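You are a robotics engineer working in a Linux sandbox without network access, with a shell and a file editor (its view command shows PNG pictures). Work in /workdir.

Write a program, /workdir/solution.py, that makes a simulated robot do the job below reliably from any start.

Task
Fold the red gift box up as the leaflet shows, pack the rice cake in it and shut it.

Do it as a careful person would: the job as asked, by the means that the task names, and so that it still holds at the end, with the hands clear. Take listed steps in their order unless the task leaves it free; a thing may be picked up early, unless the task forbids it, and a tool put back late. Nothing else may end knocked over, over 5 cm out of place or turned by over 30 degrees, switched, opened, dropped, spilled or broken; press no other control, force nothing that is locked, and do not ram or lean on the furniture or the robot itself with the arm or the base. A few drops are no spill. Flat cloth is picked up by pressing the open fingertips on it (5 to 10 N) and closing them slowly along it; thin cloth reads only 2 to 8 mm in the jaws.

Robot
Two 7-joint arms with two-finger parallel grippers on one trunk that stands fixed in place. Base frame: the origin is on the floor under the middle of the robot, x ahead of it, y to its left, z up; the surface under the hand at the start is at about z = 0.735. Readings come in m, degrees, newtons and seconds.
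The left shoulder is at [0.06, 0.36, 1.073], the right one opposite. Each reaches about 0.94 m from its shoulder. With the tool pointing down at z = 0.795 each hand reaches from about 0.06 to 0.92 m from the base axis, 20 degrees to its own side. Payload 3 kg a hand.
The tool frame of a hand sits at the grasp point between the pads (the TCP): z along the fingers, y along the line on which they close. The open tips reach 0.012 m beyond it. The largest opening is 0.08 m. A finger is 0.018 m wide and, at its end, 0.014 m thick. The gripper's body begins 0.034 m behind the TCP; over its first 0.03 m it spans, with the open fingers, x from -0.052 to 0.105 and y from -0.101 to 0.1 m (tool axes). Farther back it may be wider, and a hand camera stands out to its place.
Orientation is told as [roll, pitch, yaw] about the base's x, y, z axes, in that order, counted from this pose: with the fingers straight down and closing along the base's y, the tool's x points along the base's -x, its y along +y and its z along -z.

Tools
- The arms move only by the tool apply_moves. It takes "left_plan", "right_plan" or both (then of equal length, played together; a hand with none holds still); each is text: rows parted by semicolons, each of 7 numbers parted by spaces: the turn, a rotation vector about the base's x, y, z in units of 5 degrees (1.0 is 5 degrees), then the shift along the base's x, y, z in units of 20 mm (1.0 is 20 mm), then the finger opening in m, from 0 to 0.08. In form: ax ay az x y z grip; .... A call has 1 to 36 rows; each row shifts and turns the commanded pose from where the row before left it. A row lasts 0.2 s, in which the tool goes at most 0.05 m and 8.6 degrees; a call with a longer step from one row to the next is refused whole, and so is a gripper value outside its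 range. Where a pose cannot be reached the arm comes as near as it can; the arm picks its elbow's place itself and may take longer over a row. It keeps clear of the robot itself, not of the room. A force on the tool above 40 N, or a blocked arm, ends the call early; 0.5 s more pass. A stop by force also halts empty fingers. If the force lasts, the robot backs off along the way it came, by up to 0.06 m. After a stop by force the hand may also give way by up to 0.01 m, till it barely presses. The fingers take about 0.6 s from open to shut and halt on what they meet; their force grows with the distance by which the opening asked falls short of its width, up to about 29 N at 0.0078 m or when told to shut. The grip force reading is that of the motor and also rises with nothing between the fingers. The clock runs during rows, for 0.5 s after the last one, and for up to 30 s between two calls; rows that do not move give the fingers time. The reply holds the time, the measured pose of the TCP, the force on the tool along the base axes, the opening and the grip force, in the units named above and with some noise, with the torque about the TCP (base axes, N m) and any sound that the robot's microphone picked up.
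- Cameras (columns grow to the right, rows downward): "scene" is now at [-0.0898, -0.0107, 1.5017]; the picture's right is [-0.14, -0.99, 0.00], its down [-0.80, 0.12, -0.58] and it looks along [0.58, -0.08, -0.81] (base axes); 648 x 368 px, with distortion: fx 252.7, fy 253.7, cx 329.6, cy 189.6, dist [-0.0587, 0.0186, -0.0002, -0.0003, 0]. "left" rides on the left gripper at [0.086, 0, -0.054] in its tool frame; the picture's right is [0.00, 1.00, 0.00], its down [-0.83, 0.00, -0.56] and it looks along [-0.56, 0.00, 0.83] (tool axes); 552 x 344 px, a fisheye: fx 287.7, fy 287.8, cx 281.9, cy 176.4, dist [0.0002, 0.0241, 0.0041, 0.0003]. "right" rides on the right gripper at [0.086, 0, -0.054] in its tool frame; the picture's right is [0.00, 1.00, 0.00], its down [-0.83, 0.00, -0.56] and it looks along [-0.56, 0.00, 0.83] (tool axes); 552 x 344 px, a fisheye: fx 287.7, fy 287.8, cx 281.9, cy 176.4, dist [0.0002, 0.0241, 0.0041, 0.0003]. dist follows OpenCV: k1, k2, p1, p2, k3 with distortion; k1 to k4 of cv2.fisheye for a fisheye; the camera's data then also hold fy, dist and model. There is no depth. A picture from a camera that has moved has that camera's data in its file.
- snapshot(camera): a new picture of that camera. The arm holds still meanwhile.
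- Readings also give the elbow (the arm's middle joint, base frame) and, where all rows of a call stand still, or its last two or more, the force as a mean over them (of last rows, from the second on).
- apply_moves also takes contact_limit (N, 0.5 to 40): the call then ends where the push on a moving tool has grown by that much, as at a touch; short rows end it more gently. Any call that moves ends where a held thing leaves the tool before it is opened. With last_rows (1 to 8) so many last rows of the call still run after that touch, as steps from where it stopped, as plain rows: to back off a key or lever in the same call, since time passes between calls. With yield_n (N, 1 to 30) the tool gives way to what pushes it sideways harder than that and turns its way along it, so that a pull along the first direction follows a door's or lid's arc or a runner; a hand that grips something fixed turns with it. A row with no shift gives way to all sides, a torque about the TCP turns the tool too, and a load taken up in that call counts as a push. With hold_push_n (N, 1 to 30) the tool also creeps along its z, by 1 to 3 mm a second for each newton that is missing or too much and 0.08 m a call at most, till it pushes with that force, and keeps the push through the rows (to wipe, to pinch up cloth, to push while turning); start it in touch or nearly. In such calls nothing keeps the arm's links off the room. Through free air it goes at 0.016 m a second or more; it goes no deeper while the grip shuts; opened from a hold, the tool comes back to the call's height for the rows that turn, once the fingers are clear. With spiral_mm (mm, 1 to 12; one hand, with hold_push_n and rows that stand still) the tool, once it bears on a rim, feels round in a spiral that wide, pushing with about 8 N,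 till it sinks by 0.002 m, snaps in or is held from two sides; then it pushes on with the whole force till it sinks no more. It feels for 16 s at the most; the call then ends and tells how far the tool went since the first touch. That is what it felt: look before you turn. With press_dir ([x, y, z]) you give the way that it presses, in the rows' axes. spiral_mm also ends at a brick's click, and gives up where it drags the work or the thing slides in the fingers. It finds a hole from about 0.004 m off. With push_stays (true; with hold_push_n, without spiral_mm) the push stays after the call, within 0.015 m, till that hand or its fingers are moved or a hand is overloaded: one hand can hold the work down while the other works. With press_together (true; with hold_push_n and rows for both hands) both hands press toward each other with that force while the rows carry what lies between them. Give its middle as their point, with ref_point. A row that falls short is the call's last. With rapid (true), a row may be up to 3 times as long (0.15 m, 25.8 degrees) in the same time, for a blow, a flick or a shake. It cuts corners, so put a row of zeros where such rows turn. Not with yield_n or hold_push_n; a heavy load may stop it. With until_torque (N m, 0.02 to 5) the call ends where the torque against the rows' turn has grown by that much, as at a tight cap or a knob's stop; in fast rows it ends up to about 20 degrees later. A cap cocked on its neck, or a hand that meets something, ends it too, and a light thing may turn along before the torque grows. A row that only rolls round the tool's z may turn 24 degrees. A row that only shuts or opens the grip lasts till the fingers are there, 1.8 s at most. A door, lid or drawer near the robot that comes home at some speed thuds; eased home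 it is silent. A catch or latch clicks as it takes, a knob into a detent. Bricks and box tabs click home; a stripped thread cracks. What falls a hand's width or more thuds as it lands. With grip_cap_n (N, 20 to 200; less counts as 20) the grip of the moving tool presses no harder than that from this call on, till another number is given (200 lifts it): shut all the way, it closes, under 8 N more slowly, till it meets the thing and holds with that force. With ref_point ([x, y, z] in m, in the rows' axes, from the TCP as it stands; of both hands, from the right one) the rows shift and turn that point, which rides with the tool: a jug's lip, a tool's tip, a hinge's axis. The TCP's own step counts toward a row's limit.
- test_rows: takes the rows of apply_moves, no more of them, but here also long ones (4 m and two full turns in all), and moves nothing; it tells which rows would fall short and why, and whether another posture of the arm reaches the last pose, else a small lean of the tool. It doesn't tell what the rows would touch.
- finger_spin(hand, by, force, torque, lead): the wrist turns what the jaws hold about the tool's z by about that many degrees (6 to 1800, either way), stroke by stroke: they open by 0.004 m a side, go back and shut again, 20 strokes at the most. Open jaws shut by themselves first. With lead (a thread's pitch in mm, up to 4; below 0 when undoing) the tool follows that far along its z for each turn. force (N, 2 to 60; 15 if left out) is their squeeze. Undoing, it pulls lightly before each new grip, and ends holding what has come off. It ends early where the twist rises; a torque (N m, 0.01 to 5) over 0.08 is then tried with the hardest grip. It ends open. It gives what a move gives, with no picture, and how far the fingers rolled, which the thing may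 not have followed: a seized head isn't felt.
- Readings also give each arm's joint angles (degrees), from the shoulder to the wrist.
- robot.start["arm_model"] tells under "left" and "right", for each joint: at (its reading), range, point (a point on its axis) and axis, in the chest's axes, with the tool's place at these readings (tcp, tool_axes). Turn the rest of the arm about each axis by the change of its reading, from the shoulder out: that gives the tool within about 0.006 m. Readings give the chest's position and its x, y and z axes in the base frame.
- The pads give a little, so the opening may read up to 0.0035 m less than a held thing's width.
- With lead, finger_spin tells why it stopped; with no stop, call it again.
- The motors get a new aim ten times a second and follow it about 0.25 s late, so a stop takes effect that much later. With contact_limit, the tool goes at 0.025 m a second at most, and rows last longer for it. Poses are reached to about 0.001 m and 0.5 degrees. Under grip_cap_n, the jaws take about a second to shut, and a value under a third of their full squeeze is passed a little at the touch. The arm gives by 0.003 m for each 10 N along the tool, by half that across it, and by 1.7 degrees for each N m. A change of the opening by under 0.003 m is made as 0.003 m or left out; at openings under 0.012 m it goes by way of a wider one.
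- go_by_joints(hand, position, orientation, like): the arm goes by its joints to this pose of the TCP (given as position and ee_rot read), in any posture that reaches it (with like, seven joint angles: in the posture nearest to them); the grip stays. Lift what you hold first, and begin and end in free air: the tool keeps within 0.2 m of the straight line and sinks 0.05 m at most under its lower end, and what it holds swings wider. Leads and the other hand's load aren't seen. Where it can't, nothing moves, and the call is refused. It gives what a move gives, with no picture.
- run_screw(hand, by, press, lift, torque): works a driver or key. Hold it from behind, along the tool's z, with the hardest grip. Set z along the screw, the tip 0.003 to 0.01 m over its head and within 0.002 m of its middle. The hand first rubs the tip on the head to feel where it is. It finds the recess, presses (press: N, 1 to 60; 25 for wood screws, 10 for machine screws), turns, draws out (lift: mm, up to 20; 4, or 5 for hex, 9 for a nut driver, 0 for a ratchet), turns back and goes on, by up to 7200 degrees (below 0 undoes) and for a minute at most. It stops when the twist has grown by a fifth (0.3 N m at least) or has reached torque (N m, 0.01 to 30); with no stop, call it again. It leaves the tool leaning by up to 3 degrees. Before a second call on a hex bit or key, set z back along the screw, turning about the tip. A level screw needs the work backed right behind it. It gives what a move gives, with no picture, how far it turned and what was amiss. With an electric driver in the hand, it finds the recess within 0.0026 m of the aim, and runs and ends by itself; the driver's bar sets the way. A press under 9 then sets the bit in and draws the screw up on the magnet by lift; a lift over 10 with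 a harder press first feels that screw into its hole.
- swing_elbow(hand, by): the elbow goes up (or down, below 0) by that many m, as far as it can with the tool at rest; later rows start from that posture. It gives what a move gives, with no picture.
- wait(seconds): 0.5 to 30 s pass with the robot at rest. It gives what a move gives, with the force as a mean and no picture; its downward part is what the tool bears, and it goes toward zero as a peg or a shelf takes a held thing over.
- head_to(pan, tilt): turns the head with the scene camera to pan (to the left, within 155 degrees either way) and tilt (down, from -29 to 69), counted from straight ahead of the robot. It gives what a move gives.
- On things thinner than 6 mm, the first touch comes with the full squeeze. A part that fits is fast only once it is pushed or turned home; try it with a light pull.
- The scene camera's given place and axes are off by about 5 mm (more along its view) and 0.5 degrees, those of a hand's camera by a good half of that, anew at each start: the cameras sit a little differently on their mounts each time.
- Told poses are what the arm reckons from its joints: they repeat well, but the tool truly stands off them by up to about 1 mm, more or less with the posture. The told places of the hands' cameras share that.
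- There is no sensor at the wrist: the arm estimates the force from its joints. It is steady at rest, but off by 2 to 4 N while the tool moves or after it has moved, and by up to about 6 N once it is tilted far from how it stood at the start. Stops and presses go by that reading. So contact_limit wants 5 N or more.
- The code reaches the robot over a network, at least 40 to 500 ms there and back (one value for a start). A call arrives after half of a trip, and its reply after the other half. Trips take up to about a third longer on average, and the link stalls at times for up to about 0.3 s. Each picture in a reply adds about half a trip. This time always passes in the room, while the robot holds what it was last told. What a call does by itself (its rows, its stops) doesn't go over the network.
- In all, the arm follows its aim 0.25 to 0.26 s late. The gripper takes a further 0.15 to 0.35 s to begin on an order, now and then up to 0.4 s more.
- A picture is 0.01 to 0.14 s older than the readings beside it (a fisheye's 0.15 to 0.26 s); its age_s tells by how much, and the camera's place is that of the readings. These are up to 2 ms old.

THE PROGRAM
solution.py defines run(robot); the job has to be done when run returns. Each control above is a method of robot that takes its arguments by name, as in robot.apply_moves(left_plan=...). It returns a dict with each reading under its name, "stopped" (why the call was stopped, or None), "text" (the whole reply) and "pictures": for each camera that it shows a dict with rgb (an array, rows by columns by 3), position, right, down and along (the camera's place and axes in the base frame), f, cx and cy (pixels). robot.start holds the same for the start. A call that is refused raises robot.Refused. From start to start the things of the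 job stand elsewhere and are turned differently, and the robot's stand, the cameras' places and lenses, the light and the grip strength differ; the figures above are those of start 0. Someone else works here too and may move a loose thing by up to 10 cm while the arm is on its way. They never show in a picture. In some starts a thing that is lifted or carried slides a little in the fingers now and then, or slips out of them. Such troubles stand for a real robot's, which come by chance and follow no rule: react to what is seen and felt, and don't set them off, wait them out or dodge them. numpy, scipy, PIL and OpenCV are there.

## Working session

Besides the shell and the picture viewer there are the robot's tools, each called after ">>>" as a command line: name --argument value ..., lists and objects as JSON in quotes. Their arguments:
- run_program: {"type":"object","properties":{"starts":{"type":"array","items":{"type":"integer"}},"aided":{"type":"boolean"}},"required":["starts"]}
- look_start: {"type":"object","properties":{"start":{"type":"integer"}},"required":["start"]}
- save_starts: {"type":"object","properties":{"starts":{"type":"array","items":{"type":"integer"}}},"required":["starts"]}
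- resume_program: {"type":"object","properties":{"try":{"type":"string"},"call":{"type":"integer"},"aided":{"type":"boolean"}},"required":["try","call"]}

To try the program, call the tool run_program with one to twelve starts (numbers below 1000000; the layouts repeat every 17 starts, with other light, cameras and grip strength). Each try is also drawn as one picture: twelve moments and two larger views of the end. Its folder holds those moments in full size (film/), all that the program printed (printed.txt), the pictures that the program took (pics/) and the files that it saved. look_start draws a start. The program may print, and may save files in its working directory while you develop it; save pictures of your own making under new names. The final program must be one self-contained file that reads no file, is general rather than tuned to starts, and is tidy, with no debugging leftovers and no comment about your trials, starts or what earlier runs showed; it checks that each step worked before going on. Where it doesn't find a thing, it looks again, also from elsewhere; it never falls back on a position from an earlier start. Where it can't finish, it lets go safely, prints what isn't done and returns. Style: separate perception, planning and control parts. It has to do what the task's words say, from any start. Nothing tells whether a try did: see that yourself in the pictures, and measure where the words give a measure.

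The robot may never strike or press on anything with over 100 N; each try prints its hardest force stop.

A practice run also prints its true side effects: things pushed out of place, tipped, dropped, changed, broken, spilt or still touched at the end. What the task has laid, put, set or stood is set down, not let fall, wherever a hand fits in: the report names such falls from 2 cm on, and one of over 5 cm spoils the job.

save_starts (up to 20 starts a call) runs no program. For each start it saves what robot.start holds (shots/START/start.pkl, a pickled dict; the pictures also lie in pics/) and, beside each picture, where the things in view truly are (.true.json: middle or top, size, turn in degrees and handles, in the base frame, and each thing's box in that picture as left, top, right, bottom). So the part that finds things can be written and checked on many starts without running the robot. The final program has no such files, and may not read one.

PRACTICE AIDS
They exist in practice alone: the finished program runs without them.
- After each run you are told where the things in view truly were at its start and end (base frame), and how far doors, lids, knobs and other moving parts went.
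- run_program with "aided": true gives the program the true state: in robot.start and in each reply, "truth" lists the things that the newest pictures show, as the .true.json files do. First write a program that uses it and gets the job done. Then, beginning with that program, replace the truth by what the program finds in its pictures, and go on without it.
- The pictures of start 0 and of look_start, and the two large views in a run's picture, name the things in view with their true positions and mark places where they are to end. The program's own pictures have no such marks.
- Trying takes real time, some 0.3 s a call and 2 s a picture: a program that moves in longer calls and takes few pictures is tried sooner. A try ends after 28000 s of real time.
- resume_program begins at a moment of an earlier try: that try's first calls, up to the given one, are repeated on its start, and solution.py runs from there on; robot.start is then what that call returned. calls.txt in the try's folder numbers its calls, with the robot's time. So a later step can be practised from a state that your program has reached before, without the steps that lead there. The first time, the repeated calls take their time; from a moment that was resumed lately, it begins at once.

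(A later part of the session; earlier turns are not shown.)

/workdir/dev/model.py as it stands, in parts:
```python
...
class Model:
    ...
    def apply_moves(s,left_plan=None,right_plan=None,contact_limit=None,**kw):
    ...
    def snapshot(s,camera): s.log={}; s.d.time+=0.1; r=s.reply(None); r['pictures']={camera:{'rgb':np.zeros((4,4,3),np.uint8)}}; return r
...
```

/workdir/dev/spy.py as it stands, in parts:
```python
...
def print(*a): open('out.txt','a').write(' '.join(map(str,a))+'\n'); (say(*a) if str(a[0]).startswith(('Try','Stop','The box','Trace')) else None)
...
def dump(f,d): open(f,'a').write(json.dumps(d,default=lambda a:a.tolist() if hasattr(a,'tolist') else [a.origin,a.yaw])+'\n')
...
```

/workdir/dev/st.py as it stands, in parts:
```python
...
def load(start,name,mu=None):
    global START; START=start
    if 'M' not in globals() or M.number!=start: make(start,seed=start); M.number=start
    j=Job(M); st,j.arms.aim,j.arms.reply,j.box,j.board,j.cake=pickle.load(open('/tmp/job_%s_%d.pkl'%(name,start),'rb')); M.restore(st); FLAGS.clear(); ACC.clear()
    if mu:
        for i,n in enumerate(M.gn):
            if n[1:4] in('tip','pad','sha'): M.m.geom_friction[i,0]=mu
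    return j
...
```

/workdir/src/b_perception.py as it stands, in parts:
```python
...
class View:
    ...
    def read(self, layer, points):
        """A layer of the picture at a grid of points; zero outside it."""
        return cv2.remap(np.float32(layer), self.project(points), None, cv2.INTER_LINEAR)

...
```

```bash
cd /workdir && ls runs/060_start210/pics | head -8; cat runs/060_start210/pics/$(ls runs/060_start210/pics | grep json | sed -n 5p); cat > dev/g9.py <<'EOF'
import numpy as np,cv2,pickle
from scipy.spatial.transform import Rotation
def run(robot):
    LOG=[]; S=dict(robot.start)
    def rec(tag,r):
        S.update({k:v for k,v in r.items() if k!='pictures'})
        p=r.get('pictures',{}).get('left')
        LOG.append(dict(tag=tag,t=r.get('time_s'),gap=r.get('left_finger_gap'),F=r.get('left_grip_force'),stop=r.get('stopped'),text=r.get('text'),
                        force=r.get('left_force'),pos=r.get('left_position'),truth=[(q.get('name'),q) for q in r.get('truth',[]) if 'cake' in str(q.get('name'))] if isinstance(r.get('truth'),list) else None,
                        im=None if p is None else p['rgb'][290:344].copy(),age=None if p is None else p.get('age_s')))
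        return r
    Y=Rotation.from_euler('xyz',S['left_ee_rot'],degrees=True).apply([0,1,0]); X=np.cross(Y,[0,0,-1])
    def row(g,y=0,z=0,yaw=0,x=0): return '0 0 %g %g %g %g %g'%(yaw/5,*((Y*y+X*x)/20+[0,0,z/20]),g/1000)
    def go(*rs,**k):
        return rec('go '+','.join(x.split()[-1] if isinstance(x,str) else str(x) for x in rs),robot.apply_moves(left_plan=';'.join(x if isinstance(x,str) else row(x) for x in rs),**k))
    def wait(s=0.5): return rec('wait',robot.wait(seconds=s))
    def watch(n=14):
        for i in range(n): rec('snap',robot.snapshot(camera='left'))
        return wait()
    try: exec(ORDER,{**globals(),**locals()})
    finally: pickle.dump(LOG,open('log.pkl','wb'))
    go(72)
EOF
cat > dev/t9.sh <<'EOF'
t () { ( echo "ORDER='''$1'''"; cat dev/g9.py ) > solution.py; }
EOF
. dev/t9.sh; t 'go(row(50,z=0.3)); watch(10)
go(row(48,z=-0.3)); watch(12)
go(72)
go(row(34.2,z=0.3)); watch(26)'
```

```text
009_left.json
009_left.png
010_left.json
010_left.png
011_left.json
011_left.png
012_left.json
012_left.png
{"position": [0.5897, 0.1696, 0.8247], "right": [0.8563, -0.5164, 0.0015], "down": [-0.4287, -0.7091, 0.5599], "along": [-0.288, -0.4801, -0.8286], "f": 287.7, "cx": 281.9, "cy": 176.4, "fy": 287.8, "dist": [0.0002, 0.0241, 0.0041, 0.0003], "model": "fisheye", "age_s": 0.231}
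```

>>> resume_program --try "054_start217" --call 4 --aided true

```text
start 217: the program ran to its end; ended at 28 s after 56 calls; force stops 0; side effects: gift roll broken; picture: runs/077_start217/film.png
truly, at the start (base frame, m): red gift box middle [0.42, -0.109, 0.745], turned -89.0 degrees; rice cake middle [0.524, 0.124, 0.765], turned -92.0 degrees; red gift box inside top [0.424, -0.109, 0.747], turned -89.0 degrees; red gift box right inner wall middle [0.425, -0.302, 0.745], turned to -0.0 degrees (shut 90.0, open 0.0); red gift box right wall top middle [0.424, -0.27, 0.745], turned to -0.0 degrees (shut 90.0, open 0.0); red gift box right outer wall middle [0.423, -0.237, 0.745], turned to 0.0 degrees (shut 90.0, open 0.0); red gift box right back ear middle [0.497, -0.222, 0.745], turned to 0.0 degrees (shut 90.0, open 0.0); red gift box right front ear middle [0.348, -0.226, 0.745], turned to -0.0 degrees (shut 90.0, open 0.0); red gift box right lid wing middle [0.572, -0.214, 0.745], turned to 0.0 degrees (shut 90.0, open 0.0); red gift box left inner wall middle [0.415, 0.083, 0.745], turned to -0.0 degrees (shut 90.0, open 0.0); red gift box back wall middle [0.496, -0.107, 0.745], turned to -0.0 degrees (shut 90.0, open 0.0); red gift box left wall top middle [0.416, 0.051, 0.745], turned to -0.0 degrees (shut 90.0, open 0.0); red gift box front wall middle [0.344, -0.111, 0.745], turned to 0.0 degrees (shut 90.0, open 0.0); red gift box left back ear middle [0.491, 0.008, 0.745], turned to 0.0 degrees (shut 90.0, open 0.0); red gift box left lid wing middle [0.567, 0.003, 0.745], turned to 0.0 degrees (shut 90.0, open 0.0); red gift box left outer wall middle [0.417, 0.019, 0.745], turned to 0.0 degrees (shut 90.0, open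 0.0)
truly, at the end (base frame, m): red gift box middle [0.42, -0.109, 0.745], turned -89.0 degrees; rice cake middle [0.524, 0.124, 0.765], turned -92.0 degrees; red gift box inside top [0.424, -0.109, 0.747], turned -89.0 degrees; red gift box left inner wall middle [0.415, 0.083, 0.745], turned to -0.0 degrees (shut 90.0, open 0.0); red gift box left back ear middle [0.491, 0.008, 0.745], turned to 0.0 degrees (shut 90.0, open 0.0); red gift box left lid wing middle [0.567, 0.003, 0.745], turned to 0.0 degrees (shut 90.0, open 0.0); red gift box left wall top middle [0.416, 0.051, 0.745], turned to -0.0 degrees (shut 90.0, open 0.0); red gift box left outer wall middle [0.417, 0.019, 0.745], turned to 0.0 degrees (shut 90.0, open 0.0); red gift box left front ear middle [0.342, 0.004, 0.745], turned to -0.0 degrees (shut 90.0, open 0.0); red gift box back wall middle [0.496, -0.107, 0.745], turned to -0.0 degrees (shut 90.0, open 0.0); red gift box lid middle [0.57, -0.106, 0.745], turned to -0.0 degrees (shut 90.0, open 0.0); red gift box right inner wall middle [0.425, -0.302, 0.745], turned to -0.0 degrees (shut 90.0, open 0.0); gift box work board middle [0.605, -0.105, 0.739], turned -89.0 degrees; red gift box right wall top middle [0.424, -0.27, 0.745], turned to -0.0 degrees (shut 90.0, open 0.0); red gift box right outer wall middle [0.423, -0.237, 0.745], turned to 0.0 degrees (shut 90.0, open 0.0); red gift box tuck flap middle [0.641, -0.104, 0.745], turned to -0.0 degrees (shut 90.0, open 0.0)
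truly, parts that move: red gift box right inner wall turns from 90 (shut) to 0 (open) degrees: -0 at the start, -0 to -0 on the way, -0 at the end; red gift box right wall top turns from 90 (shut) to 0 (open) degrees: -0 at the start, -0 to -0 on the way, -0 at the end; red gift box right outer wall turns from 90 (shut) to 0 (open) degrees: 0 at the start, 0 to 0 on the way, 0 at the end; red gift box right back ear turns from 90 (shut) to 0 (open) degrees: 0 at the start, 0 to 0 on the way, 0 at the end; red gift box right front ear turns from 90 (shut) to 0 (open) degrees: -0 at the start, -0 to -0 on the way, -0 at the end; red gift box right lid wing turns from 90 (shut) to 0 (open) degrees: 0 at the start, 0 to 0 on the way, 0 at the end; red gift box left inner wall turns from 90 (shut) to 0 (open) degrees: -0 at the start, -0 to -0 on the way, -0 at the end; red gift box back wall turns from 90 (shut) to 0 (open) degrees: -0 at the start, -0 to -0 on the way, -0 at the end
```

```bash
cd /workdir && cat > dev/g9a.py <<'EOF'
import sys,pickle,glob,numpy as np,cv2
d=sorted(glob.glob('runs/%s*'%sys.argv[1]))[-1] if len(sys.argv)>1 else sorted(glob.glob('runs/*'))[-1]
L=pickle.load(open(d+'/log.pkl','rb'))
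calls=[l.split() for l in open(d+'/calls.txt')]
n0=len(calls)-len(L)-1
g=lambda im: np.float32(im[15:50]).mean(2,dtype=np.float32)
# references: last snap before each wait
refs=[(L[i]['gap']*1000,g(L[i-1]['im'])) for i in range(1,len(L)) if L[i]['tag']=='wait' and L[i-1]['tag']=='snap']
def est(im):
    G,ref=refs[-1]; im=g(im); sh=[]
    c=[(130,340),(100,370)][G>45]
    for x0 in c:
        q=cv2.matchTemplate(im[:,max(x0-85,0):x0+185],ref[:,x0:x0+100],cv2.TM_CCOEFF_NORMED)[0]; k=q[1:-1].argmax()+1
        sh.append(k-(x0-max(x0-85,0))+(q[k+1]-q[k-1])/(4*q[k]-2*q[k+1]-2*q[k-1]))
    return G+(sh[1]-sh[0])/3.4
t0=0;out=''
for i,e in enumerate(L):
    t=e['t'] if e['t'] is not None else float(calls[n0+i][1])
    if e['tag'].startswith('go'):
        t0=float(calls[n0+i-1][1])
        out+='\n%s (+%.2f) %.1f/%.1f%s :'%(e['tag'],t-t0,e['gap']*1000,e['F'],' STOP' if e['stop'] else '')
    elif e['tag']=='snap': out+=' %.1f:%.1f'%(t-t0-(e['age'] or 0.2),est(e['im']))
    else: out+=' [%.1f: %.1f/%.1f]'%(t-t0,e['gap']*1000,e['F'])
print(out)
EOF
python3 dev/g9a.py; python3 -c "
import pickle;L=pickle.load(open('runs/077_start217/log.pkl','rb'));print({k:(v if k!='im' else 0) for k,v in L[1].items()});print([e['text'] for e in L if e['stop']])"
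```

```text
go 0.05 (+1.20) 50.0/0.1 : 1.0:45.7 1.1:45.8 1.5:45.8 1.5:45.8 1.6:45.8 1.7:45.9 1.8:45.8 1.9:45.9 2.0:45.9 2.1:45.8 [3.4: 50.0/0.0]
go 0.048 (+1.30) 47.0/0.0 : 1.1:44.4 1.2:44.4 1.3:44.4 1.4:44.4 1.5:44.4 1.6:44.4 1.7:44.4 1.9:44.4 2.0:44.4 2.1:44.4 2.2:44.4 2.3:44.4 [3.6: 47.0/0.0]
go 72 (+1.20) 72.0/0.0 :
go 0.0342 (+1.10) 35.1/10.0 : 1.0:35.3 1.1:34.9 1.2:34.8 1.3:34.7 1.4:34.4 1.5:34.0 1.6:33.8 1.7:34.0 1.8:34.6 1.9:32.3 2.0:30.6 2.1:29.6 2.2:33.8 2.3:33.9 2.4:34.1 2.5:34.2 2.5:34.3 2.7:34.4 2.7:34.3 2.8:34.3 2.9:34.2 3.0:34.2 3.1:34.2 3.2:34.2 3.3:34.2 3.4:34.2 [4.7: 34.2/1.5]
{'tag': 'snap', 't': None, 'gap': None, 'F': None, 'stop': None, 'text': 'taken', 'force': None, 'pos': None, 'truth': [('rice cake', {'name': 'rice cake', 'centre': [0.524, 0.124, 0.765], 'size': [0.142, 0.046, 0.041], 'yaw': -92.0, 'tilt': 0, 'foot_top_z': [0.744, 0.785]})], 'im': 0, 'age': 0.211}
[]
```

```bash
cd /workdir && python3 -c "
import pickle,numpy as np,cv2
L=pickle.load(open('runs/077_start217/log.pkl','rb'))
S=[e['im'] for e in L if e['tag']=='snap']
im=np.vstack([S[i] for i in (5,15,22,33,47)])
cv2.imwrite('/tmp/s.png',cv2.resize(im[:,:,::-1],None,fx=2,fy=2))"
```

```text
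(no output)
```

View /tmp/s.png

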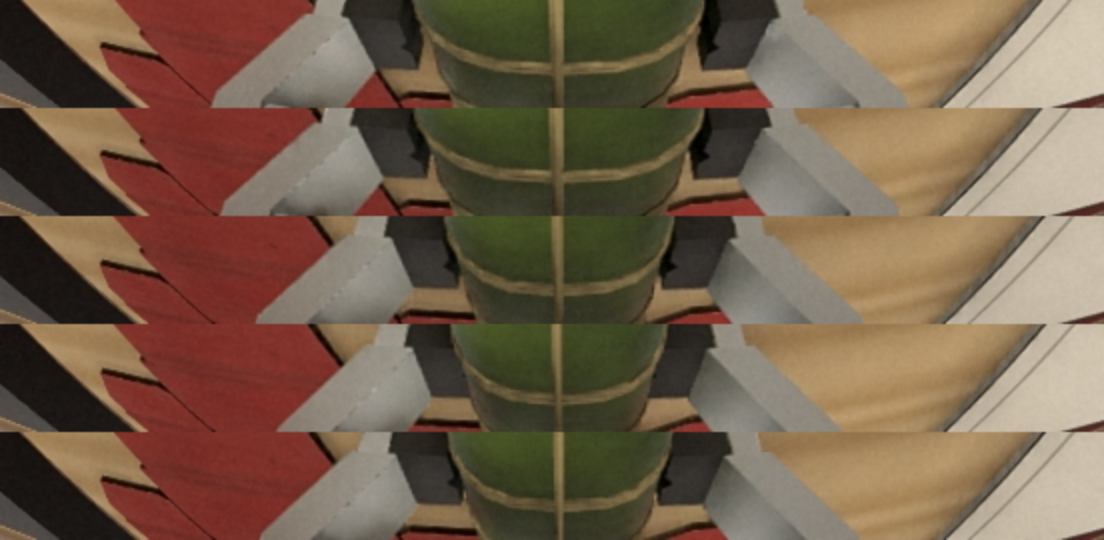

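```bash
cd /workdir && cat > dev/g9a.py <<'EOF'
import sys,pickle,glob,numpy as np,cv2
from scipy import ndimage
d=sorted(glob.glob('runs/%s*'%sys.argv[1]))[-1] if len(sys.argv)>1 else sorted(glob.glob('runs/*'))[-1]
L=pickle.load(open(d+'/log.pkl','rb'))
calls=[l.split() for l in open(d+'/calls.txt')]
n0=len(calls)-len(L)-1
def width(im):
    im=np.float32(im); v=im.mean(2); sat=(im.max(2)-im.min(2))/(im.max(2)+1)
    m=(sat<0.2)&(v>0.55*np.percentile(v[(sat<0.2)],90))
    m=ndimage.binary_opening(m,np.ones((3,3)))
    w=[]
    for r in range(16,30):
        a=np.nonzero(m[r,:270])[0].max(); b=290+np.nonzero(m[r,290:])[0].min()
        f=lambda s:((s-s.min())/(s[0]-s.min()+1e-6)).clip(0,1).sum()
        w.append((b+2-f(v[r,b-3:b+3][::-1]))-(a-2+f(v[r,a-2:a+4])))
    return np.median(w)
refs=np.array([(L[i]['gap']*1000,width(L[i-1]['im'])) for i in range(1,len(L)) if L[i]['tag']=='wait' and L[i-1]['tag']=='snap'])
K=3.05
off=np.median(refs[:,0]-refs[:,1]/K)
if '-v' in sys.argv: print(refs,refs[:,0]-refs[:,1]/K)
t0=0;out=''
for i,e in enumerate(L):
    t=e['t'] if e['t'] is not None else float(calls[n0+i][1])
    if e['tag'].startswith('go'):
        t0=float(calls[n0+i-1][1]); first=1
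        out+='\n%s (+%.2f) %.1f/%.1f%s :'%(e['tag'],t-t0,e['gap']*1000,e['F'],' STOP' if e['stop'] else '')
    elif e['tag']=='snap':
        tt=t-t0-(e['age'] or 0.2)
        out+=(' @%.1f'%tt if first or i%5==0 else '')+' %.1f'%(width(e['im'])/K+off); first=0
    else: out+=' [%.1f: %.1f/%.1f]'%(t-t0,e['gap']*1000,e['F'])
print(out)
EOF
python3 dev/g9a.py 077 -v
```

```text
[[ 50.         202.01696944]
 [ 47.         194.02638364]
 [ 34.2        167.62682343]] [-16.23507195 -16.61520775 -20.75961424]

go 0.05 (+1.20) 50.0/0.1 : @1.0 49.2 48.9 48.7 48.7 @1.6 48.8 48.4 48.5 48.6 49.1 @2.1 49.6 [3.4: 50.0/0.0]
go 0.048 (+1.30) 47.0/0.0 : @1.1 47.0 47.0 @1.3 47.1 47.2 47.2 47.3 47.2 @1.9 47.0 47.1 47.1 47.3 47.0 [3.6: 47.0/0.0]
go 72 (+1.20) 72.0/0.0 :
go 0.0342 (+1.10) 35.1/10.0 : @1.0 39.7 38.4 @1.2 38.9 38.7 38.6 38.2 37.8 @1.7 38.0 38.4 36.2 34.2 33.2 @2.2 37.8 38.0 38.0 38.1 38.3 @2.7 38.1 38.1 38.4 38.2 38.0 @3.1 38.3 38.0 38.2 38.3 [4.7: 34.2/1.5]
```

```bash
cd /workdir && python3 - <<'EOF'
s=open('dev/g9a.py').read()
a=s.index('def width'); b=s.index('refs=')
s=s[:a]+'''def grey(im):
    im=cv2.GaussianBlur(np.float32(im),(0,0),0.8); return np.clip(im.min(2)-0.8*(im.max(2)-im.min(2)),0,None)[12:54]
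REF=grey([e for e in L if e['tag']=='snap'][-1]['im'])
def blob(G,lo,hi):
    c=G[:,lo:hi].sum(0); c=np.clip(c-0.3*c.max(),0,None); return int(lo+(c*np.arange(len(c))).sum()/c.sum())
X=[blob(REF,90,260),blob(REF,300,440)]
def width(im):
    G=grey(im); sh=[]
    for x,(a,b) in zip(X,((-15,45),(-45,15))):
        q=cv2.matchTemplate(G[:,x+a-60:x+b+60],REF[:,x+a:x+b],cv2.TM_CCOEFF_NORMED)[0]; k=q[1:-1].argmax()+1
        sh.append(k+(q[k+1]-q[k-1])/(4*q[k]-2*q[k+1]-2*q[k-1]))
    return sh[1]-sh[0]
'''+s[b:]
s=s.replace('K=3.05','K=float(__import__("os").environ.get("K",2.65))')
open('dev/g9a.py','w').write(s)
EOF
python3 dev/g9a.py 077 -v
```

```text
[[ 5.00000000e+01  4.47374038e+01]
 [ 4.70000000e+01  3.65484991e+01]
 [ 3.42000000e+01 -1.63191361e-02]] [33.11796082 33.20811353 34.20615816]

go 0.05 (+1.20) 50.0/0.1 : @1.0 50.1 50.1 50.1 50.1 @1.6 50.1 50.1 50.1 50.1 50.1 @2.1 50.1 [3.4: 50.0/0.0]
go 0.048 (+1.30) 47.0/0.0 : @1.1 47.0 47.0 @1.3 47.0 47.0 47.0 47.0 47.0 @1.9 47.0 47.0 47.0 47.0 47.0 [3.6: 47.0/0.0]
go 72 (+1.20) 72.0/0.0 :
go 0.0342 (+1.10) 35.1/10.0 : @1.0 34.7 34.2 @1.2 34.0 33.9 33.4 32.9 32.6 @1.7 32.9 33.7 30.6 28.3 27.1 @2.2 32.7 32.7 32.9 33.2 33.4 @2.7 33.4 33.3 33.3 33.3 33.3 @3.1 33.2 33.2 33.2 33.2 [4.7: 34.2/1.5]
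```

```bash
cd /workdir && sed -i 's/"K",2.65/"K",2.83/' dev/g9a.py && . dev/t9.sh; t 'for g in (37,35.5,34.2,33,32,31,29):
    go(row(g,z=0.2)); watch(16); go(row(72,z=-0.2))'
```

```text
(no output)
```

>>> resume_program --try "054_start209" --call 4 --aided true

```text
start 209: the program ran to its end; ended at 48 s after 134 calls; force stops 0; side effects: gift roll broken; picture: runs/078_start209/film.png
truly, at the start (base frame, m): red gift box middle [0.464, -0.135, 0.745], turned -88.0 degrees; rice cake middle [0.605, 0.141, 0.765], turned 11.0 degrees; red gift box inside top [0.468, -0.135, 0.747], turned -88.0 degrees; red gift box right back ear middle [0.543, -0.247, 0.745], turned to 0.0 degrees (shut 90.0, open 0.0); red gift box right lid wing middle [0.618, -0.237, 0.745], turned to 0.0 degrees (shut 90.0, open 0.0); red gift box right inner wall middle [0.472, -0.328, 0.745], turned to -0.0 degrees (shut 90.0, open 0.0); red gift box right wall top middle [0.471, -0.296, 0.745], turned to -0.0 degrees (shut 90.0, open 0.0); red gift box right outer wall middle [0.469, -0.263, 0.745], turned to 0.0 degrees (shut 90.0, open 0.0); red gift box right front ear middle [0.394, -0.253, 0.745], turned to -0.0 degrees (shut 90.0, open 0.0); red gift box back wall middle [0.54, -0.132, 0.745], turned to -0.0 degrees (shut 90.0, open 0.0); red gift box lid middle [0.615, -0.129, 0.745], turned to -0.0 degrees (shut 90.0, open 0.0); gift box work board middle [0.649, -0.128, 0.739], turned -88.0 degrees; red gift box left lid wing middle [0.61, -0.021, 0.745], turned to 0.0 degrees (shut 90.0, open 0.0); red gift box tuck flap middle [0.685, -0.126, 0.745], turned to -0.0 degrees (shut 90.0, open 0.0); red gift box left back ear middle [0.534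, -0.017, 0.745], turned to 0.0 degrees (shut 90.0, open 0.0); red gift box front wall middle [0.389, -0.138, 0.745], turned to 0.0 degrees (shut 90.0, open 0.0)
truly, at the end (base frame, m): red gift box middle [0.464, -0.135, 0.745], turned -88.0 degrees; rice cake middle [0.605, 0.141, 0.765], turned 11.0 degrees; red gift box inside top [0.468, -0.135, 0.747], turned -88.0 degrees; red gift box left lid wing middle [0.61, -0.021, 0.745], turned to 0.0 degrees (shut 90.0, open 0.0); red gift box left inner wall middle [0.457, 0.058, 0.745], turned to -0.0 degrees (shut 90.0, open 0.0); red gift box left back ear middle [0.534, -0.017, 0.745], turned to 0.0 degrees (shut 90.0, open 0.0); red gift box left wall top middle [0.458, 0.026, 0.745], turned to -0.0 degrees (shut 90.0, open 0.0); red gift box left outer wall middle [0.459, -0.007, 0.745], turned to 0.0 degrees (shut 90.0, open 0.0); red gift box right back ear middle [0.543, -0.247, 0.745], turned to 0.0 degrees (shut 90.0, open 0.0); red gift box right lid wing middle [0.618, -0.237, 0.745], turned to 0.0 degrees (shut 90.0, open 0.0); red gift box right inner wall middle [0.472, -0.328, 0.745], turned to 0.0 degrees (shut 90.0, open 0.0); red gift box right wall top middle [0.471, -0.296, 0.745], turned to -0.0 degrees (shut 90.0, open 0.0); red gift box lid middle [0.615, -0.129, 0.745], turned to -0.0 degrees (shut 90.0, open 0.0); red gift box right outer wall middle [0.469, -0.263, 0.745], turned to 0.0 degrees (shut 90.0, open 0.0); gift box work board middle [0.649, -0.128, 0.739], turned -88.0 degrees; red gift box left front ear middle [0.385, -0.023, 0.745], turned to -0.0 degrees (shut 90.0, open 0.0)
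truly, parts that move: red gift box right back ear turns from 90 (shut) to 0 (open) degrees: 0 at the start, 0 to 0 on the way, 0 at the end; red gift box right lid wing turns from 90 (shut) to 0 (open) degrees: 0 at the start, 0 to 0 on the way, 0 at the end; red gift box right inner wall turns from 90 (shut) to 0 (open) degrees: -0 at the start, -0 to -0 on the way, 0 at the end; red gift box right wall top turns from 90 (shut) to 0 (open) degrees: -0 at the start, -0 to -0 on the way, -0 at the end; red gift box right outer wall turns from 90 (shut) to 0 (open) degrees: 0 at the start, 0 to 0 on the way, 0 at the end; red gift box right front ear turns from 90 (shut) to 0 (open) degrees: -0 at the start, -0 to -0 on the way, -0 at the end; red gift box back wall turns from 90 (shut) to 0 (open) degrees: -0 at the start, -0 to -0 on the way, -0 at the end; red gift box lid turns from 90 (shut) to 0 (open) degrees: -0 at the start, -0 to -0 on the way, -0 at the end
```

```bash
cd /workdir && python3 dev/g9a.py 078 | grep -v "go 0.072"
```

```text
go 0.037 (+1.50) 38.1/3.8 : @1.4 38.9 38.9 38.9 38.9 @1.8 38.9 38.9 38.9 38.9 38.9 @2.3 38.9 38.9 38.9 38.9 38.9 @2.9 38.9 38.9 [4.2: 38.1/4.5]
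go 0.0355 (+1.20) 37.0/6.2 : @1.1 37.3 37.3 37.4 37.4 37.4 @1.6 37.4 37.4 37.4 37.4 37.4 @2.1 37.4 37.4 37.4 37.4 37.4 @2.6 37.4 [3.9: 37.0/6.1]
go 0.0342 (+1.20) 36.3/8.0 : @1.1 36.5 @1.2 36.4 36.4 36.4 36.4 36.4 @1.6 36.1 35.9 35.8 35.8 35.8 @2.1 35.8 35.8 35.8 35.8 35.8 [3.8: 35.5/8.8]
go 0.033 (+1.90) 34.0/9.5 : @1.8 34.0 34.0 @2.0 34.0 34.0 34.0 34.0 34.0 @2.4 34.0 34.0 34.0 34.0 34.0 @3.2 34.0 34.0 34.0 34.0 [4.7: 34.0/9.3]
go 0.032 (+1.60) 27.4/18.0 STOP : @1.4 26.4 25.9 25.4 @1.7 25.2 29.6 31.0 31.1 31.5 @2.2 31.9 32.1 32.1 31.9 31.9 @2.7 31.9 31.8 31.8 [4.2: 32.6/2.6]
go 0.031 (+1.30) 31.4/3.0 : @1.2 30.7 30.6 30.6 30.6 @1.6 30.6 30.6 30.6 30.6 30.6 @2.1 30.6 30.6 30.6 30.6 30.6 @2.8 30.6 30.6 [4.2: 31.4/2.3]
go 0.029 (+1.40) 25.2/22.3 STOP : @1.2 24.0 23.2 22.7 22.3 27.2 @1.7 27.3 27.6 28.1 28.3 28.3 @2.2 28.3 28.2 28.2 28.2 28.1 @2.6 28.1 [3.9: 29.2/3.0]
```

```bash
cd /workdir && cp -r src dev/src_bak5 && sed -n 62,370p src/a_control.py
```

```text
    def hand(self, name):
        return name if self.side > 0 else HANDS[name == "left"]

    def pose_to_base(self, pose):
        return Pose(self.to_base(pose.point), self.axes @ pose.axes @ self.flip, pose.gap)

    def pose_from_base(self, pose):
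        return Pose(self.from_base(pose.point), self.axes.T @ pose.axes @ self.flip, pose.gap)


# ---------------------------------------------------------------------------------------------
# Control
# ---------------------------------------------------------------------------------------------

FAST, BRISK, FOLD, SLOW = 45, 22, 10, 4  # mm a row
ROW_TURN, CALL_ROWS = 8.3, 36

Beat = namedtuple("Beat", "step rows ways free")


def beat(step=FAST, rows=1, **ways):
    """One stretch that both hands play together; each way is a pose or a list of poses."""
    return Beat(step, rows, {hand: [way] if isinstance(way, Pose) else list(way) for hand, way in ways.items()}, False)


def fly(**ways):
    """A first beat through free air, on which an arm may take up another posture."""
    return beat(**ways)._replace(free=True)


def tilt_and_twist(axes):
    rotation = Rotation.from_matrix(axes @ FINGERS_DOWN)
    _, _, z, w = rotation.as_quat()
    twist = (2 * np.arctan2(z, w) + np.pi) % (2 * np.pi) - np.pi
    return np.append((rotation * Rotation.from_euler("z", -twist)).as_rotvec()[:2], twist)


def blend(start, end, share):
    """A pose between two others; the hand never twists the far way round, where the wrist's range ends."""
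    x, y, twist = (1 - share) * tilt_and_twist(start.axes) + share * tilt_and_twist(end.axes)
    axes = (Rotation.from_rotvec([x, y, 0]) * Rotation.from_euler("z", twist)).as_matrix() @ FINGERS_DOWN
    return Pose(start.point + share * (end.point - start.point), axes, end.gap)


def refined(way):
    return [way[0]] + [blend(a, b, share) for a, b in zip(way, way[1:])
                       for share in np.linspace(0, 1, 2 + int(angle_between(a.axes, b.axes) / 20))[1:]]


def rows_along(way, step):
    """How many rows it takes to reach each pose of a way from its first."""
    legs = [max(np.linalg.norm(b.point - a.point) / step, angle_between(a.axes, b.axes) / ROW_TURN, 1e-6)
            for a, b in zip(way, way[1:])]
    return np.concatenate([[0], np.cumsum(legs)])


def sample(way, marks, count):
    poses = []
    for mark in np.linspace(0, marks[-1], count + 1)[1:]:
        leg = min(np.searchsorted(marks, mark - 1e-9), len(way) - 1)
        poses.append(blend(way[leg - 1], way[leg], (mark - marks[leg - 1]) / (marks[leg] - marks[leg - 1])))
    return poses


def row_text(start, end):
    swing = Rotation.from_matrix(end.axes @ start.axes.T).as_rotvec(degrees=True)
    numbers = [*swing / 5, *(end.point - start.point) / 20, end.gap / 1000]
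    return " ".join(f"{number:.5f}" for number in numbers)


class Arm:
    """Kinematics of one arm, for many postures at once."""

    def __init__(self, start, hand):
        model, chest = start["arm_model"][hand], np.array(start["chest position"])
        to_base = np.array(start["chest axes"]).T
        self.home, self.limits = np.radians(model["at"]), np.radians(model["range"]).T
        self.points = (np.array(model["point"]) @ to_base.T + chest) * 1000
        self.axes = np.array(model["axis"]) @ to_base.T
        self.axes /= np.linalg.norm(self.axes, axis=1, keepdims=True)
        self.tcp = (to_base @ model["tcp"] + chest) * 1000
        self.tool = to_base @ np.array(model["tool_axes"]).T
        self.outward = 1 if hand == "left" else -1

    def forward(self, joints):
        """The joints' points and axes, the TCP and the tool's axes."""
        swing, shift = np.eye(3) + np.zeros((len(joints), 3, 3)), np.zeros((len(joints), 3))
        points, axes = [], []
        for point, axis, angle in zip(self.points, self.axes, (joints - self.home).T):
            points.append(swing @ point + shift)
            axes.append(swing @ axis)
            swing = swing @ Rotation.from_rotvec(angle[:, None] * axis).as_matrix()
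            shift = points[-1] - swing @ point
        return np.stack(points, 1), np.stack(axes, 1), swing @ self.tcp + shift, swing @ self.tool

    def reach(self, pose, joints, rounds, plane=None):
        """Least-motion steps toward the pose, as the controller takes them; a plane's normal also places the elbow."""
        for _ in range(rounds):
            points, axes, tcp, tool = self.forward(joints)
            error = np.hstack([(pose.point - tcp) / 300,
                               Rotation.from_matrix(pose.axes @ tool.transpose(0, 2, 1)).as_rotvec()])
            rates = np.dstack([np.cross(axes, tcp[:, None] - points) / 300, axes])
            if plane is not None:
                lift = np.einsum("njk,nk->nj", np.cross(axes, points[:, 3:4] - points), plane) * (np.arange(7) < 3)
                error = np.column_stack([error, np.einsum("nk,nk->n", points[:, 0] - points[:, 3], plane) / 300])
                rates = np.dstack([rates, lift / 300])
            gram = rates.transpose(0, 2, 1) @ rates + 1e-4 * np.eye(error.shape[1])
            step = (rates @ np.linalg.solve(gram, error[..., None]))[..., 0]
            joints = joints + step / np.maximum(1, np.abs(step).max(1, keepdims=True) / 0.3)
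        return joints, np.linalg.norm(error, axis=1)

    def swivel_axes(self, wrist):
        """The outward and upward directions across the line from the shoulder to the wrist."""
        along = wrist - self.points[0]
        level = np.cross([0, 0, 1], along)
        up = np.cross(along, level)
        level, up = (axis / np.linalg.norm(axis, axis=-1, keepdims=True) for axis in (level, up))
        return self.outward * level, up

    def swivel(self, joints):
        """How far the elbow is swung outward from upright."""
        points = self.forward(joints)[0]
        out, up = (((points[:, 3] - points[:, 0]) * axis).sum(1) for axis in self.swivel_axes(points[:, 4]))
        return np.degrees(np.arctan2(out, up))

    def swung(self, pose, joints, swivel):
        """The postures with the tool still at the pose and the elbow swung to the given angles, which must be near."""
        out, up = self.swivel_axes(self.forward(joints)[0][:, 4])
        c, s = cos_sin(np.reshape(swivel, (-1, 1)))
        return self.reach(pose, joints, 4, c * out - s * up)[0]

    def swings(self, pose, joints):
        """For each posture, itself and those that the elbow swings to without meeting a limit or flipping the wrist."""
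        found = [joints]
        for step in (-10, 10):
            now = joints
            for _ in range(7):
                swivel = self.swivel(now) + step
                then = self.swung(pose, now, swivel)
                free = (self.room(then) > np.minimum(0.5, self.room(now))) & (np.abs(then - now).max(1) < 0.5)
                useful = np.abs(swivel - 55) < np.maximum(40, np.abs(swivel - step - 55))
                now = np.where((free & useful)[:, None], then, now)
                found.append(now)
        return np.stack(found, 1)

    def elbow_out(self, pose):
        """A posture for the pose from which the elbow can be swung without passing over the shoulder."""
        heading = -self.outward * np.degrees(np.arctan2(*(pose.point - self.points[0])[1::-1]))
        joints = self.reach(pose, np.radians([[heading - 60, 45, 80, 130, -45, 65, 0]]), 30)[0]
        for swivel in steps(self.swivel(joints)[0], 20):
            joints = self.swung(pose, joints, swivel)
        joints[:, 6] = (joints[:, 6] - self.limits[0, 6]) % (2 * np.pi) + self.limits[0, 6]
        return joints

    def stretch(self, pose):
        """How far the wrist is from the shoulder, as a share of what the arm reaches with ease."""
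        return np.linalg.norm(pose.point - 220 * pose.axes[:, 2] - self.points[0]) / 770

    def room(self, joints):
        """The least distance of a joint from its limit, or of the wrist from lying straight, in tens of degrees."""
        low, high = self.limits
        return np.degrees(np.minimum(np.minimum(joints - low, high - joints).min(1), joints[:, 5])) / 10

    def follow(self, joints, poses):
        """Where each posture ends after the poses, and its ease on the way: from 1 on, all joints have room."""
        ease = np.full(len(joints), np.inf)
        for pose in poses:
            before, (joints, error) = joints, self.reach(pose, joints, 3)
            stride = np.degrees(np.abs(joints - before)).max(1)
            ease = np.min([ease, self.room(joints), 3 - error / 0.004, 3.2 - stride / 10, self.swivel(joints) / 12], 0)
        return joints, ease


class Arms:
    """Plays planned beats on the robot and keeps track of where both hands were sent."""

    def __init__(self, robot):
        self.robot, self.reply = robot, robot.start
        self.arm = {hand: Arm(robot.start, hand) for hand in HANDS}
        self.aim = {hand: self.measured(hand) for hand in HANDS}
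        self.heard = ""

    def call(self, control, **arguments):
        try:
            self.reply = {**self.reply, **getattr(self.robot, control)(**arguments)}
        except self.robot.Refused as refusal:
            raise Trouble(str(refusal)) from refusal
        self.heard += self.reply["text"].partition("heard:")[2]
        return self.reply

    def measured(self, hand):
        axes = Rotation.from_euler("xyz", self.reply[hand + "_ee_rot"], degrees=True).as_matrix() @ FINGERS_DOWN
        return Pose(np.array(self.reply[hand + "_position"]) * 1000, axes, float(np.clip(self.gap(hand), 0, 80)))

    def gap(self, hand):
        return self.reply[hand + "_finger_gap"] * 1000

    def grip(self, hand):
        return self.reply[hand + "_grip_force"]

    def pinches(self, hand):
        """Whether the jaws, told to shut, have card between them."""
        return self.aim[hand].gap == 0 and 1.5 < self.gap(hand) < 13

    def force(self, hand):
        return np.array(self.reply[hand + "_force"])

    def joints(self, hand):
        return np.radians([self.reply[hand + "_joint angles"]])

    def aimed(self, frame):
        return {hand: frame.pose_from_base(self.aim[frame.hand(hand)]) for hand in HANDS}

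    def settle(self, hand):
        """Takes the pose of an unloaded hand as its aim, since the controller's aim drifts at stops and releases."""
        if np.linalg.norm(self.force(hand)) < 7:
            self.aim[hand] = self.measured(hand)._replace(gap=self.aim[hand].gap)

    def tracks(self, frame, beats):
        """The pose of each hand after every row, beginning with the one it starts from."""
        tracks = {hand: [self.aim[hand]] for hand in HANDS}
        for step, least, ways, _ in beats:
            ways = {frame.hand(hand): refined([tracks[frame.hand(hand)][-1], *map(frame.pose_to_base, way)])
                    for hand, way in ways.items()}
            marks = {hand: rows_along(way, step) for hand, way in ways.items()}
            count = max([least] + [int(np.ceil(mark[-1] - 0.01)) for mark in marks.values()])
            for hand, track in tracks.items():
                track += sample(ways[hand], marks[hand], count) if hand in ways else [track[-1]] * count
        return tracks

    def play(self, frame, beats, later=(), **options):
        """Later beats are not played, but the elbows are placed to suit them too."""
        free = beats[0].free
        flight = len(self.tracks(frame, beats[:1])["left"]) if free and len(beats) + len(later) > 1 else 0
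        hands = {frame.hand(hand) for each in (*beats, *later) for hand in each.ways}
        tracks = self.tracks(frame, [*beats, *later])
        whole = all([self.place_elbow(hand, tracks[hand], 1 if free else 0.3, flight) for hand in sorted(hands)])
        for hand in map(frame.hand, beats[0].ways if free else ()):
            self.settle(hand)
        self.send(self.tracks(frame, beats if whole else beats[:1]), options)
        if not whole:
            tracks = self.tracks(frame, [*beats[1:], *later])
            for hand in sorted(hands):
                self.place_elbow(hand, tracks[hand], 1, 0)
            self.send(self.tracks(frame, beats[1:]), options)

    def place_elbow(self, hand, track, enough, flight):
        """Swings the elbow, with the tool at rest, to where the arm follows the track best.

        Tells whether that will do, or another swing is due after the first poses of the track, the flight.
        """
        arm, joints = self.arm[hand], self.joints(hand)
        if track[-1] is track[0] or arm.swivel(joints)[0] < 4 or arm.follow(joints, track[1:])[1][0] >= enough:
            return True
        postures = arm.swings(track[0], joints)[0]
        ease, whole = arm.follow(postures, track)[1], True
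        if flight and ease.max() < 1:
            landed, first = arm.follow(postures, track[:flight])
            second = arm.follow(arm.swings(track[flight - 1], landed).reshape(-1, 7), track[flight - 1:])[1]
            in_two = np.minimum(first, second.reshape(len(postures), -1).max(1))
            if in_two.max() > ease.max() + 0.2:
                ease, whole = in_two, False
        rise = arm.forward(postures)[0][:, 3, 2] - arm.forward(joints)[0][0, 3, 2]
        best = np.argmax(np.minimum(ease, 1.8) + 0.2 * (np.abs(rise) < 1) - arm.swivel(postures) / 400)
        if abs(rise[best]) >= 1:
            self.call("swing_elbow", hand=hand, by=float(rise[best]) / 1000)
            self.settle(hand)
        return whole

    def send(self, tracks, options):
        """Sends the tracks as rows.

        Card that gives way in the jaws is reported as a thing lost, and a hand that presses may be stopped by a jolt:
        the rows go on after the first kind of stop, and twice after the second.
        """
        jolts = 0
        while len(tracks["left"]) > 1:
            parts = {hand: track[:CALL_ROWS + 1] for hand, track in tracks.items()}
            moving = [hand for hand, part in parts.items() if part[-1] is not part[0]] or HANDS
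            plans = {hand + "_plan": ";".join(map(row_text, parts[hand], parts[hand][1:])) for hand in moving}
            self.call("apply_moves", **plans, **options)
            stop = self.reply["stopped"] or ""
            self.aim = {hand: part[-1] for hand, part in parts.items()}
            if not stop and "out of reach" not in self.reply["text"]:
                tracks = {hand: track[CALL_ROWS:] for hand, track in tracks.items()}
                continue
            rows = min([len(parts["left"]) - 1] + [int(row) for row in re.findall(r"row (\d+)", stop)])
            for hand in HANDS if stop else moving:
                self.aim[hand] = self.measured(hand)._replace(gap=parts[hand][rows].gap)
            jolts += "held thing left" not in stop
            if not stop or jolts > 2 or "contact_limit" in options:
                raise Trouble(stop or "a hand fell short")
            tracks = self.rest_of(tracks, rows, moving)

    def rest_of(self, tracks, rows, moving):
        """The tracks from where the hands were stopped, which may be a little before the end of so many rows."""
        def distance(row):
            return sum(np.linalg.norm(tracks[hand][row].point - self.aim[hand].point) for hand in moving).round()
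        reached = min(range(rows, 0, -1), key=distance)
        return {hand: [self.aim[hand], *(blend(self.aim[hand], track[reached], share) for share in (1 / 3, 2 / 3)),
                       *track[reached:]] for hand, track in tracks.items()}

    def spread_elbows(self):
        """Brings both elbows outward, where the arms keep clear of each other; the hands end where they are."""
        for hand, pose in self.aim.items():
            angles = Rotation.from_matrix(pose.axes @ FINGERS_DOWN).as_euler("xyz", degrees=True)
            with contextlib.suppress(Trouble):
                self.call("go_by_joints", hand=hand, position=list(pose.point / 1000), orientation=list(angles),
                          like=list(np.degrees(self.arm[hand].elbow_out(pose)[0])))
```

```bash
cd /workdir && sed -n 1,125p src/c_plan.py && echo ...... && sed -n 415,545p src/c_plan.py
```

```text
# ---------------------------------------------------------------------------------------------
# Planning
# ---------------------------------------------------------------------------------------------

FRONT, BACK = (-HALF_WIDTH, CARD / 2), (HALF_WIDTH, CARD / 2)  # (u, z) of the two long creases
SCOOP_GAP = 24


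def attitude(yaw=0.0, back=0.0, side=0.0):
    """Tool axes. At yaw 0 the jaws close along v, camera in front; the wrist leans to +u by back, to +v by side."""
    return turn("y", back) @ turn("x", -side) @ turn("z", yaw) @ FINGERS_DOWN


def put(spot, point, axes, gap):
    """The pose that brings a spot of the tool to a point."""
    return Pose(np.asarray(point, float) - axes @ np.asarray(spot, float), axes, gap)


def pad(finger, point, axes, gap):
    """The end of the pad of the finger on the tool's +y (1) or -y (-1) side is at the point."""
    return put((0, finger * gap / 2, TIP), point, axes, gap)


def tips(point, axes, gap):
    """The fingertips stand on the point, with their lowest corner at its height."""
    corners = np.array([(x, y, z) for x, z in ((-9, 8.5), (-5.5, TIP), (5.5, TIP), (9, 8.5))
                        for y in (-gap / 2 - 13, gap / 2 + 13)])
    pose = put((0, 0, TIP), point, axes, gap)
    return shifted(pose, z=point[2] - (corners @ axes[2] + pose.point[2]).min())


def shifted(pose, u=0.0, v=0.0, z=0.0):
    return pose._replace(point=pose.point + (u, v, z))


def drawn_back(pose, distance):
    return pose._replace(point=pose.point - distance * pose.axes[:, 2])


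def at_height(pose, z):
    return shifted(pose, z=z - pose.point[2])


def upright(pose):
    return pose._replace(axes=attitude(np.degrees(tilt_and_twist(pose.axes)[2])))


def about(crease, radius, elevation, v):
    """A point at that radius from a long crease; elevation counts from +u."""
    c, s = cos_sin(elevation)
    return np.array([crease[0] + radius * c, v, crease[1] + radius * s])


def mirror(pose):
    flip = np.diag([1.0, -1.0, 1.0])
    return Pose(flip @ pose.point, flip @ pose.axes @ flip, pose.gap)


def both(step, way, rows=1):
    """The right hand goes the way, and the left one its mirror image."""
    return beat(step, rows, right=way, left=[mirror(pose) for pose in way])


HAND_ROOM = np.array([(25, 355), (47, 225), (82, 170)])  # corners (u, v) of the left hand's room beside the box


def cake_clearance(workplace, cake):
    """How far the cake lies from the left hand's room, and from where the hand that takes it would meet the box."""
    hull, middle = workplace.from_base(cake_hull(cake))[:, None, :2], workplace.from_base(cake.centre)[:2]
    return min((hull - HAND_ROOM).max(2).min(),
               np.linalg.norm(np.maximum(np.abs(middle - (57, 0)) - (108, 100), 0)) - 115)


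def choose_workplace(board, cake=None):
    """Of the places on the board that are clear of the leaflet and the cake, the one that the arms reach best."""
    def fits(place):
        floor = board.from_base(place.to_base([(u, v, 0) for u, v in PANELS["floor"].outline]))
        return ((np.abs(floor[:, :2]) < BOARD_HALF - 15).all() and board.from_base(place.origin)[0] <= -115
                and (cake is None or cake_clearance(place, cake) >= 10))

    def strain(place):
        x, y, _ = place.origin
        return np.hypot(2.5 * (x - 455), y + 160 - 1.5 * max(x - 470, 0))
    places = [GROUND.moved(x, y, yaw=-2) for x in range(410, 541, 5)
              for y in range(-260, -39, 5) if x <= 490 or y >= -90]
    return min(filter(fits, places), key=strain, default=None)


def choose_cake_place(board, workplace):
    """On the table along the left edge of the board, no farther off than it takes."""
    cakes = [Cake(board.to_base((u, BOARD_HALF[1] + 65, CAKE_SIZE[2] / 2 - BOARD)), board.yaw, 0)
             for u in range(-60, 151, 10)]
    return max(cakes, key=lambda cake: min(cake_clearance(workplace, cake), 25))


def draw_back(now, hands):
    return [beat(BRISK, **{hand: shifted(drawn_back(now[hand], 30), z=30) for hand in hands})]


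def stand_up(now, hands):
    """For a hand that cannot draw back, because its wrist leans toward the robot."""
    return [beat(BRISK, **{hand: upright(shifted(now[hand], z=30)) for hand in hands})]


def survey(view):
    """Both hands look down on the blank: first from the front, then from the sides."""
    pose = (tips((20, -150, 240), attitude(back=15), 76), tips((50, -175, 200), attitude(90), 76))[view]
    return [both(FAST, [pose])._replace(free=True)]


WING_EDGE, FLAP_EDGE = (200, 110), (57, 185)


def slide_forward(distance, left, right):
    """Each hand pushes the far edge of the lid wing or of the side flap on its side."""
    def pusher(edge, pushed, z):
        return tips((edge[0] - pushed, -edge[1], z), attitude(90, back=-12), 4)

    def pushers(pushed, z):
        return dict(left=mirror(pusher(left, pushed, z)), right=pusher(right, pushed, z))
    return [fly(**pushers(-8, 60)),
            beat(BRISK, **pushers(-8, 8)),
            beat(SLOW, **pushers(-8, -0.6)),
......
    return [fly(right=[at_height(now["right"], 230), at_height(start, 230)]),
            beat(BRISK, right=start),
            beat(BRISK, right=arc),
            beat(),
            beat(BRISK, right=[pusher(lid) for lid in steps(0, 60)] + [pusher(60, 30)]),
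            beat(right=[shifted(pusher(60, 30), v=-130), PARKED])]


def set_lid(now, wall, lid, stages):
    """The left hand, which holds the lid, takes the back wall and the lid through the stages, each a pair of angles."""
    def moved(to_wall, to_lid):
        pose = swung(now["left"], on_lid(wall, lid, 0, 0, 0), "y", lid - to_lid)
        return shifted(pose, *(on_lid(to_wall, lid, 0, 0, 0) - on_lid(wall, lid, 0, 0, 0)))
    stages = np.array([(wall, lid), *stages])
    return [beat(FOLD, left=[moved(*angles) for angles in np.linspace(a, b, 6)[1:]])
            for a, b in zip(stages, stages[1:])]


CAKE_GAP = 34.2  # asking for this gap gives a grip that holds the cake without denting it


def cake_frame(cake):
    """At the middle of the cake with v along it, whichever way round suits the left wrist."""
    return Frame(cake.centre, (cake.yaw + 165) % 180 - 75)


def cake_jaws(z, gap):
    return Pose(np.array([0.0, 0.0, z]), attitude(-90), gap)


def over_cake(now, z):
    return [fly(left=[at_height(now["left"], max(now["left"].point[2], z)), cake_jaws(z, 72)])]


def astride_cake():
    return [beat(SLOW + 1, left=cake_jaws(CAKE_GRIP_HEIGHT, 72))]


def lift_cake():
    return [beat(left=cake_jaws(CAKE_GRIP_HEIGHT, CAKE_GAP)), beat(rows=3), beat(FOLD, left=cake_jaws(26, CAKE_GAP))]


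def set_cake_down(now):
    return [beat(30, left=[at_height(now["left"], 70), cake_jaws(70, CAKE_GAP)]),
            beat(FOLD, left=cake_jaws(CAKE_GRIP_HEIGHT + 2, CAKE_GAP)),
            beat(left=cake_jaws(CAKE_GRIP_HEIGHT + 2, 60)),
            beat(BRISK, left=cake_jaws(110, 60))]


CAKE_LOW = Pose(np.array([7, 0, 45.0]), attitude(-90, back=-14), CAKE_GAP)


def bring_cake(now):
    """The cake is turned beside the box, clear of the folded wing; the hand leans toward the robot, off the lid."""
    over = shifted(CAKE_LOW, u=-10, z=85)
    return [beat(BRISK, left=at_height(now["left"], 130)),
            beat(30, left=[shifted(over, v=np.clip(now["left"].point[1], 220, 300)), over])]


def lay_cake(v):
    """The hand goes down at v as far as the fingers fit between the walls."""
    low = shifted(CAKE_LOW, v=v)
    opened = low._replace(gap=48)
    return [beat(BRISK, left=[shifted(low, u=-10, z=85), shifted(low, z=40)]),
            beat(FOLD, left=low),
            beat(left=opened),
            beat(BRISK, left=shifted(opened, u=-10, z=90))]


def fold_wing(now, wall, lid):
    """The rear finger, reaching in from the side, sweeps the right wing round."""
    def pusher(depth, v):
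        return put((-7, -30, TIP), on_lid(wall, lid, 54, depth, v), attitude(90, back=90 - lid, side=-52), 60)
    start = pusher(-25, -124)
    arc = [pusher(*spot) for spot in ((-3, -124), (18, -118), (32, -105), (38, -88), (35, -72), (30, -58))]
    clear = drawn_back(now["right"], 60)
    return [fly(right=[clear, tips((clear.point[0], -170, 170), attitude(45, side=-25), 60), drawn_back(start, 50)]),
            beat(BRISK, right=start),
            beat(FOLD, right=arc),
            beat(),
            beat(BRISK, right=[arc[4], arc[3], pusher(36, -125)]),
            beat(right=drawn_back(pusher(36, -125), 50))]


def on_tuck(wall, lid, fold, radius, v):
    """A point on the outside of the tuck flap."""
    c, s = cos_sin(fold)
    return on_lid(wall, lid, LID + radius * c + CARD / 2 * s, radius * s - CARD / 2 * c, v)


def fold_tuck(wall, lid):
    """The front finger sweeps the tuck flap over; the other one stays behind the lid."""
    def pusher(fold):
        behind = np.interp(lid + fold, (150, 190), (13, 0))
        return put((0, -38 - behind, TIP), on_tuck(wall, lid, fold, 38, 30), attitude(-90), 76)
    arc = [pusher(fold) for fold in steps(0, 130, 15)]
    start = shifted(arc[0], u=14)
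    return [fly(left=[shifted(start, v=150, z=50), shifted(start, z=50)]),
            beat(BRISK, left=start),
            beat(FOLD, left=arc),
            beat(),
            beat(BRISK, left=[pusher(100), pusher(70), shifted(pusher(70), z=25)])]


def take_side_wall(now):
    grip = Pose(np.array([-25, 95, 54.0]), attitude(back=-32), 28)
    return [fly(left=[shifted(now["left"], u=-40, v=110), drawn_back(grip, 110), drawn_back(grip, 50)]),
            beat(BRISK, left=grip),
            beat(left=grip._replace(gap=0))]


def wing_jaws(wall, lid, outward=0.0):
    """Astride the lid's right edge: the outer fingertip presses the wing in, the inner one lies on the lid."""
    axes = turn("y", 0.45 * (90 - lid)) @ turn("z", -45) @ attitude(back=45)
    return pad(-1, on_lid(wall, lid, 58, 22, -84 - outward), axes, 35)


def take_wings(wall, lid):
    near = wing_jaws(wall, lid, 22)
    return [both(FAST, [drawn_back(near, 50)])._replace(free=True),
            both(BRISK, [near]),
            both(SLOW, [wing_jaws(wall, lid)])]


def wings_in(wall, start, end):
    return [both(SLOW + 2, [wing_jaws(wall, lid) for lid in steps(start, end, 8)[1:]])]


def crease_lid(wall):
    """The outer fingers pass outside the walls; the inner ones push the lid on, so that it keeps the wings in."""
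    def jaws(lid, outward):
```

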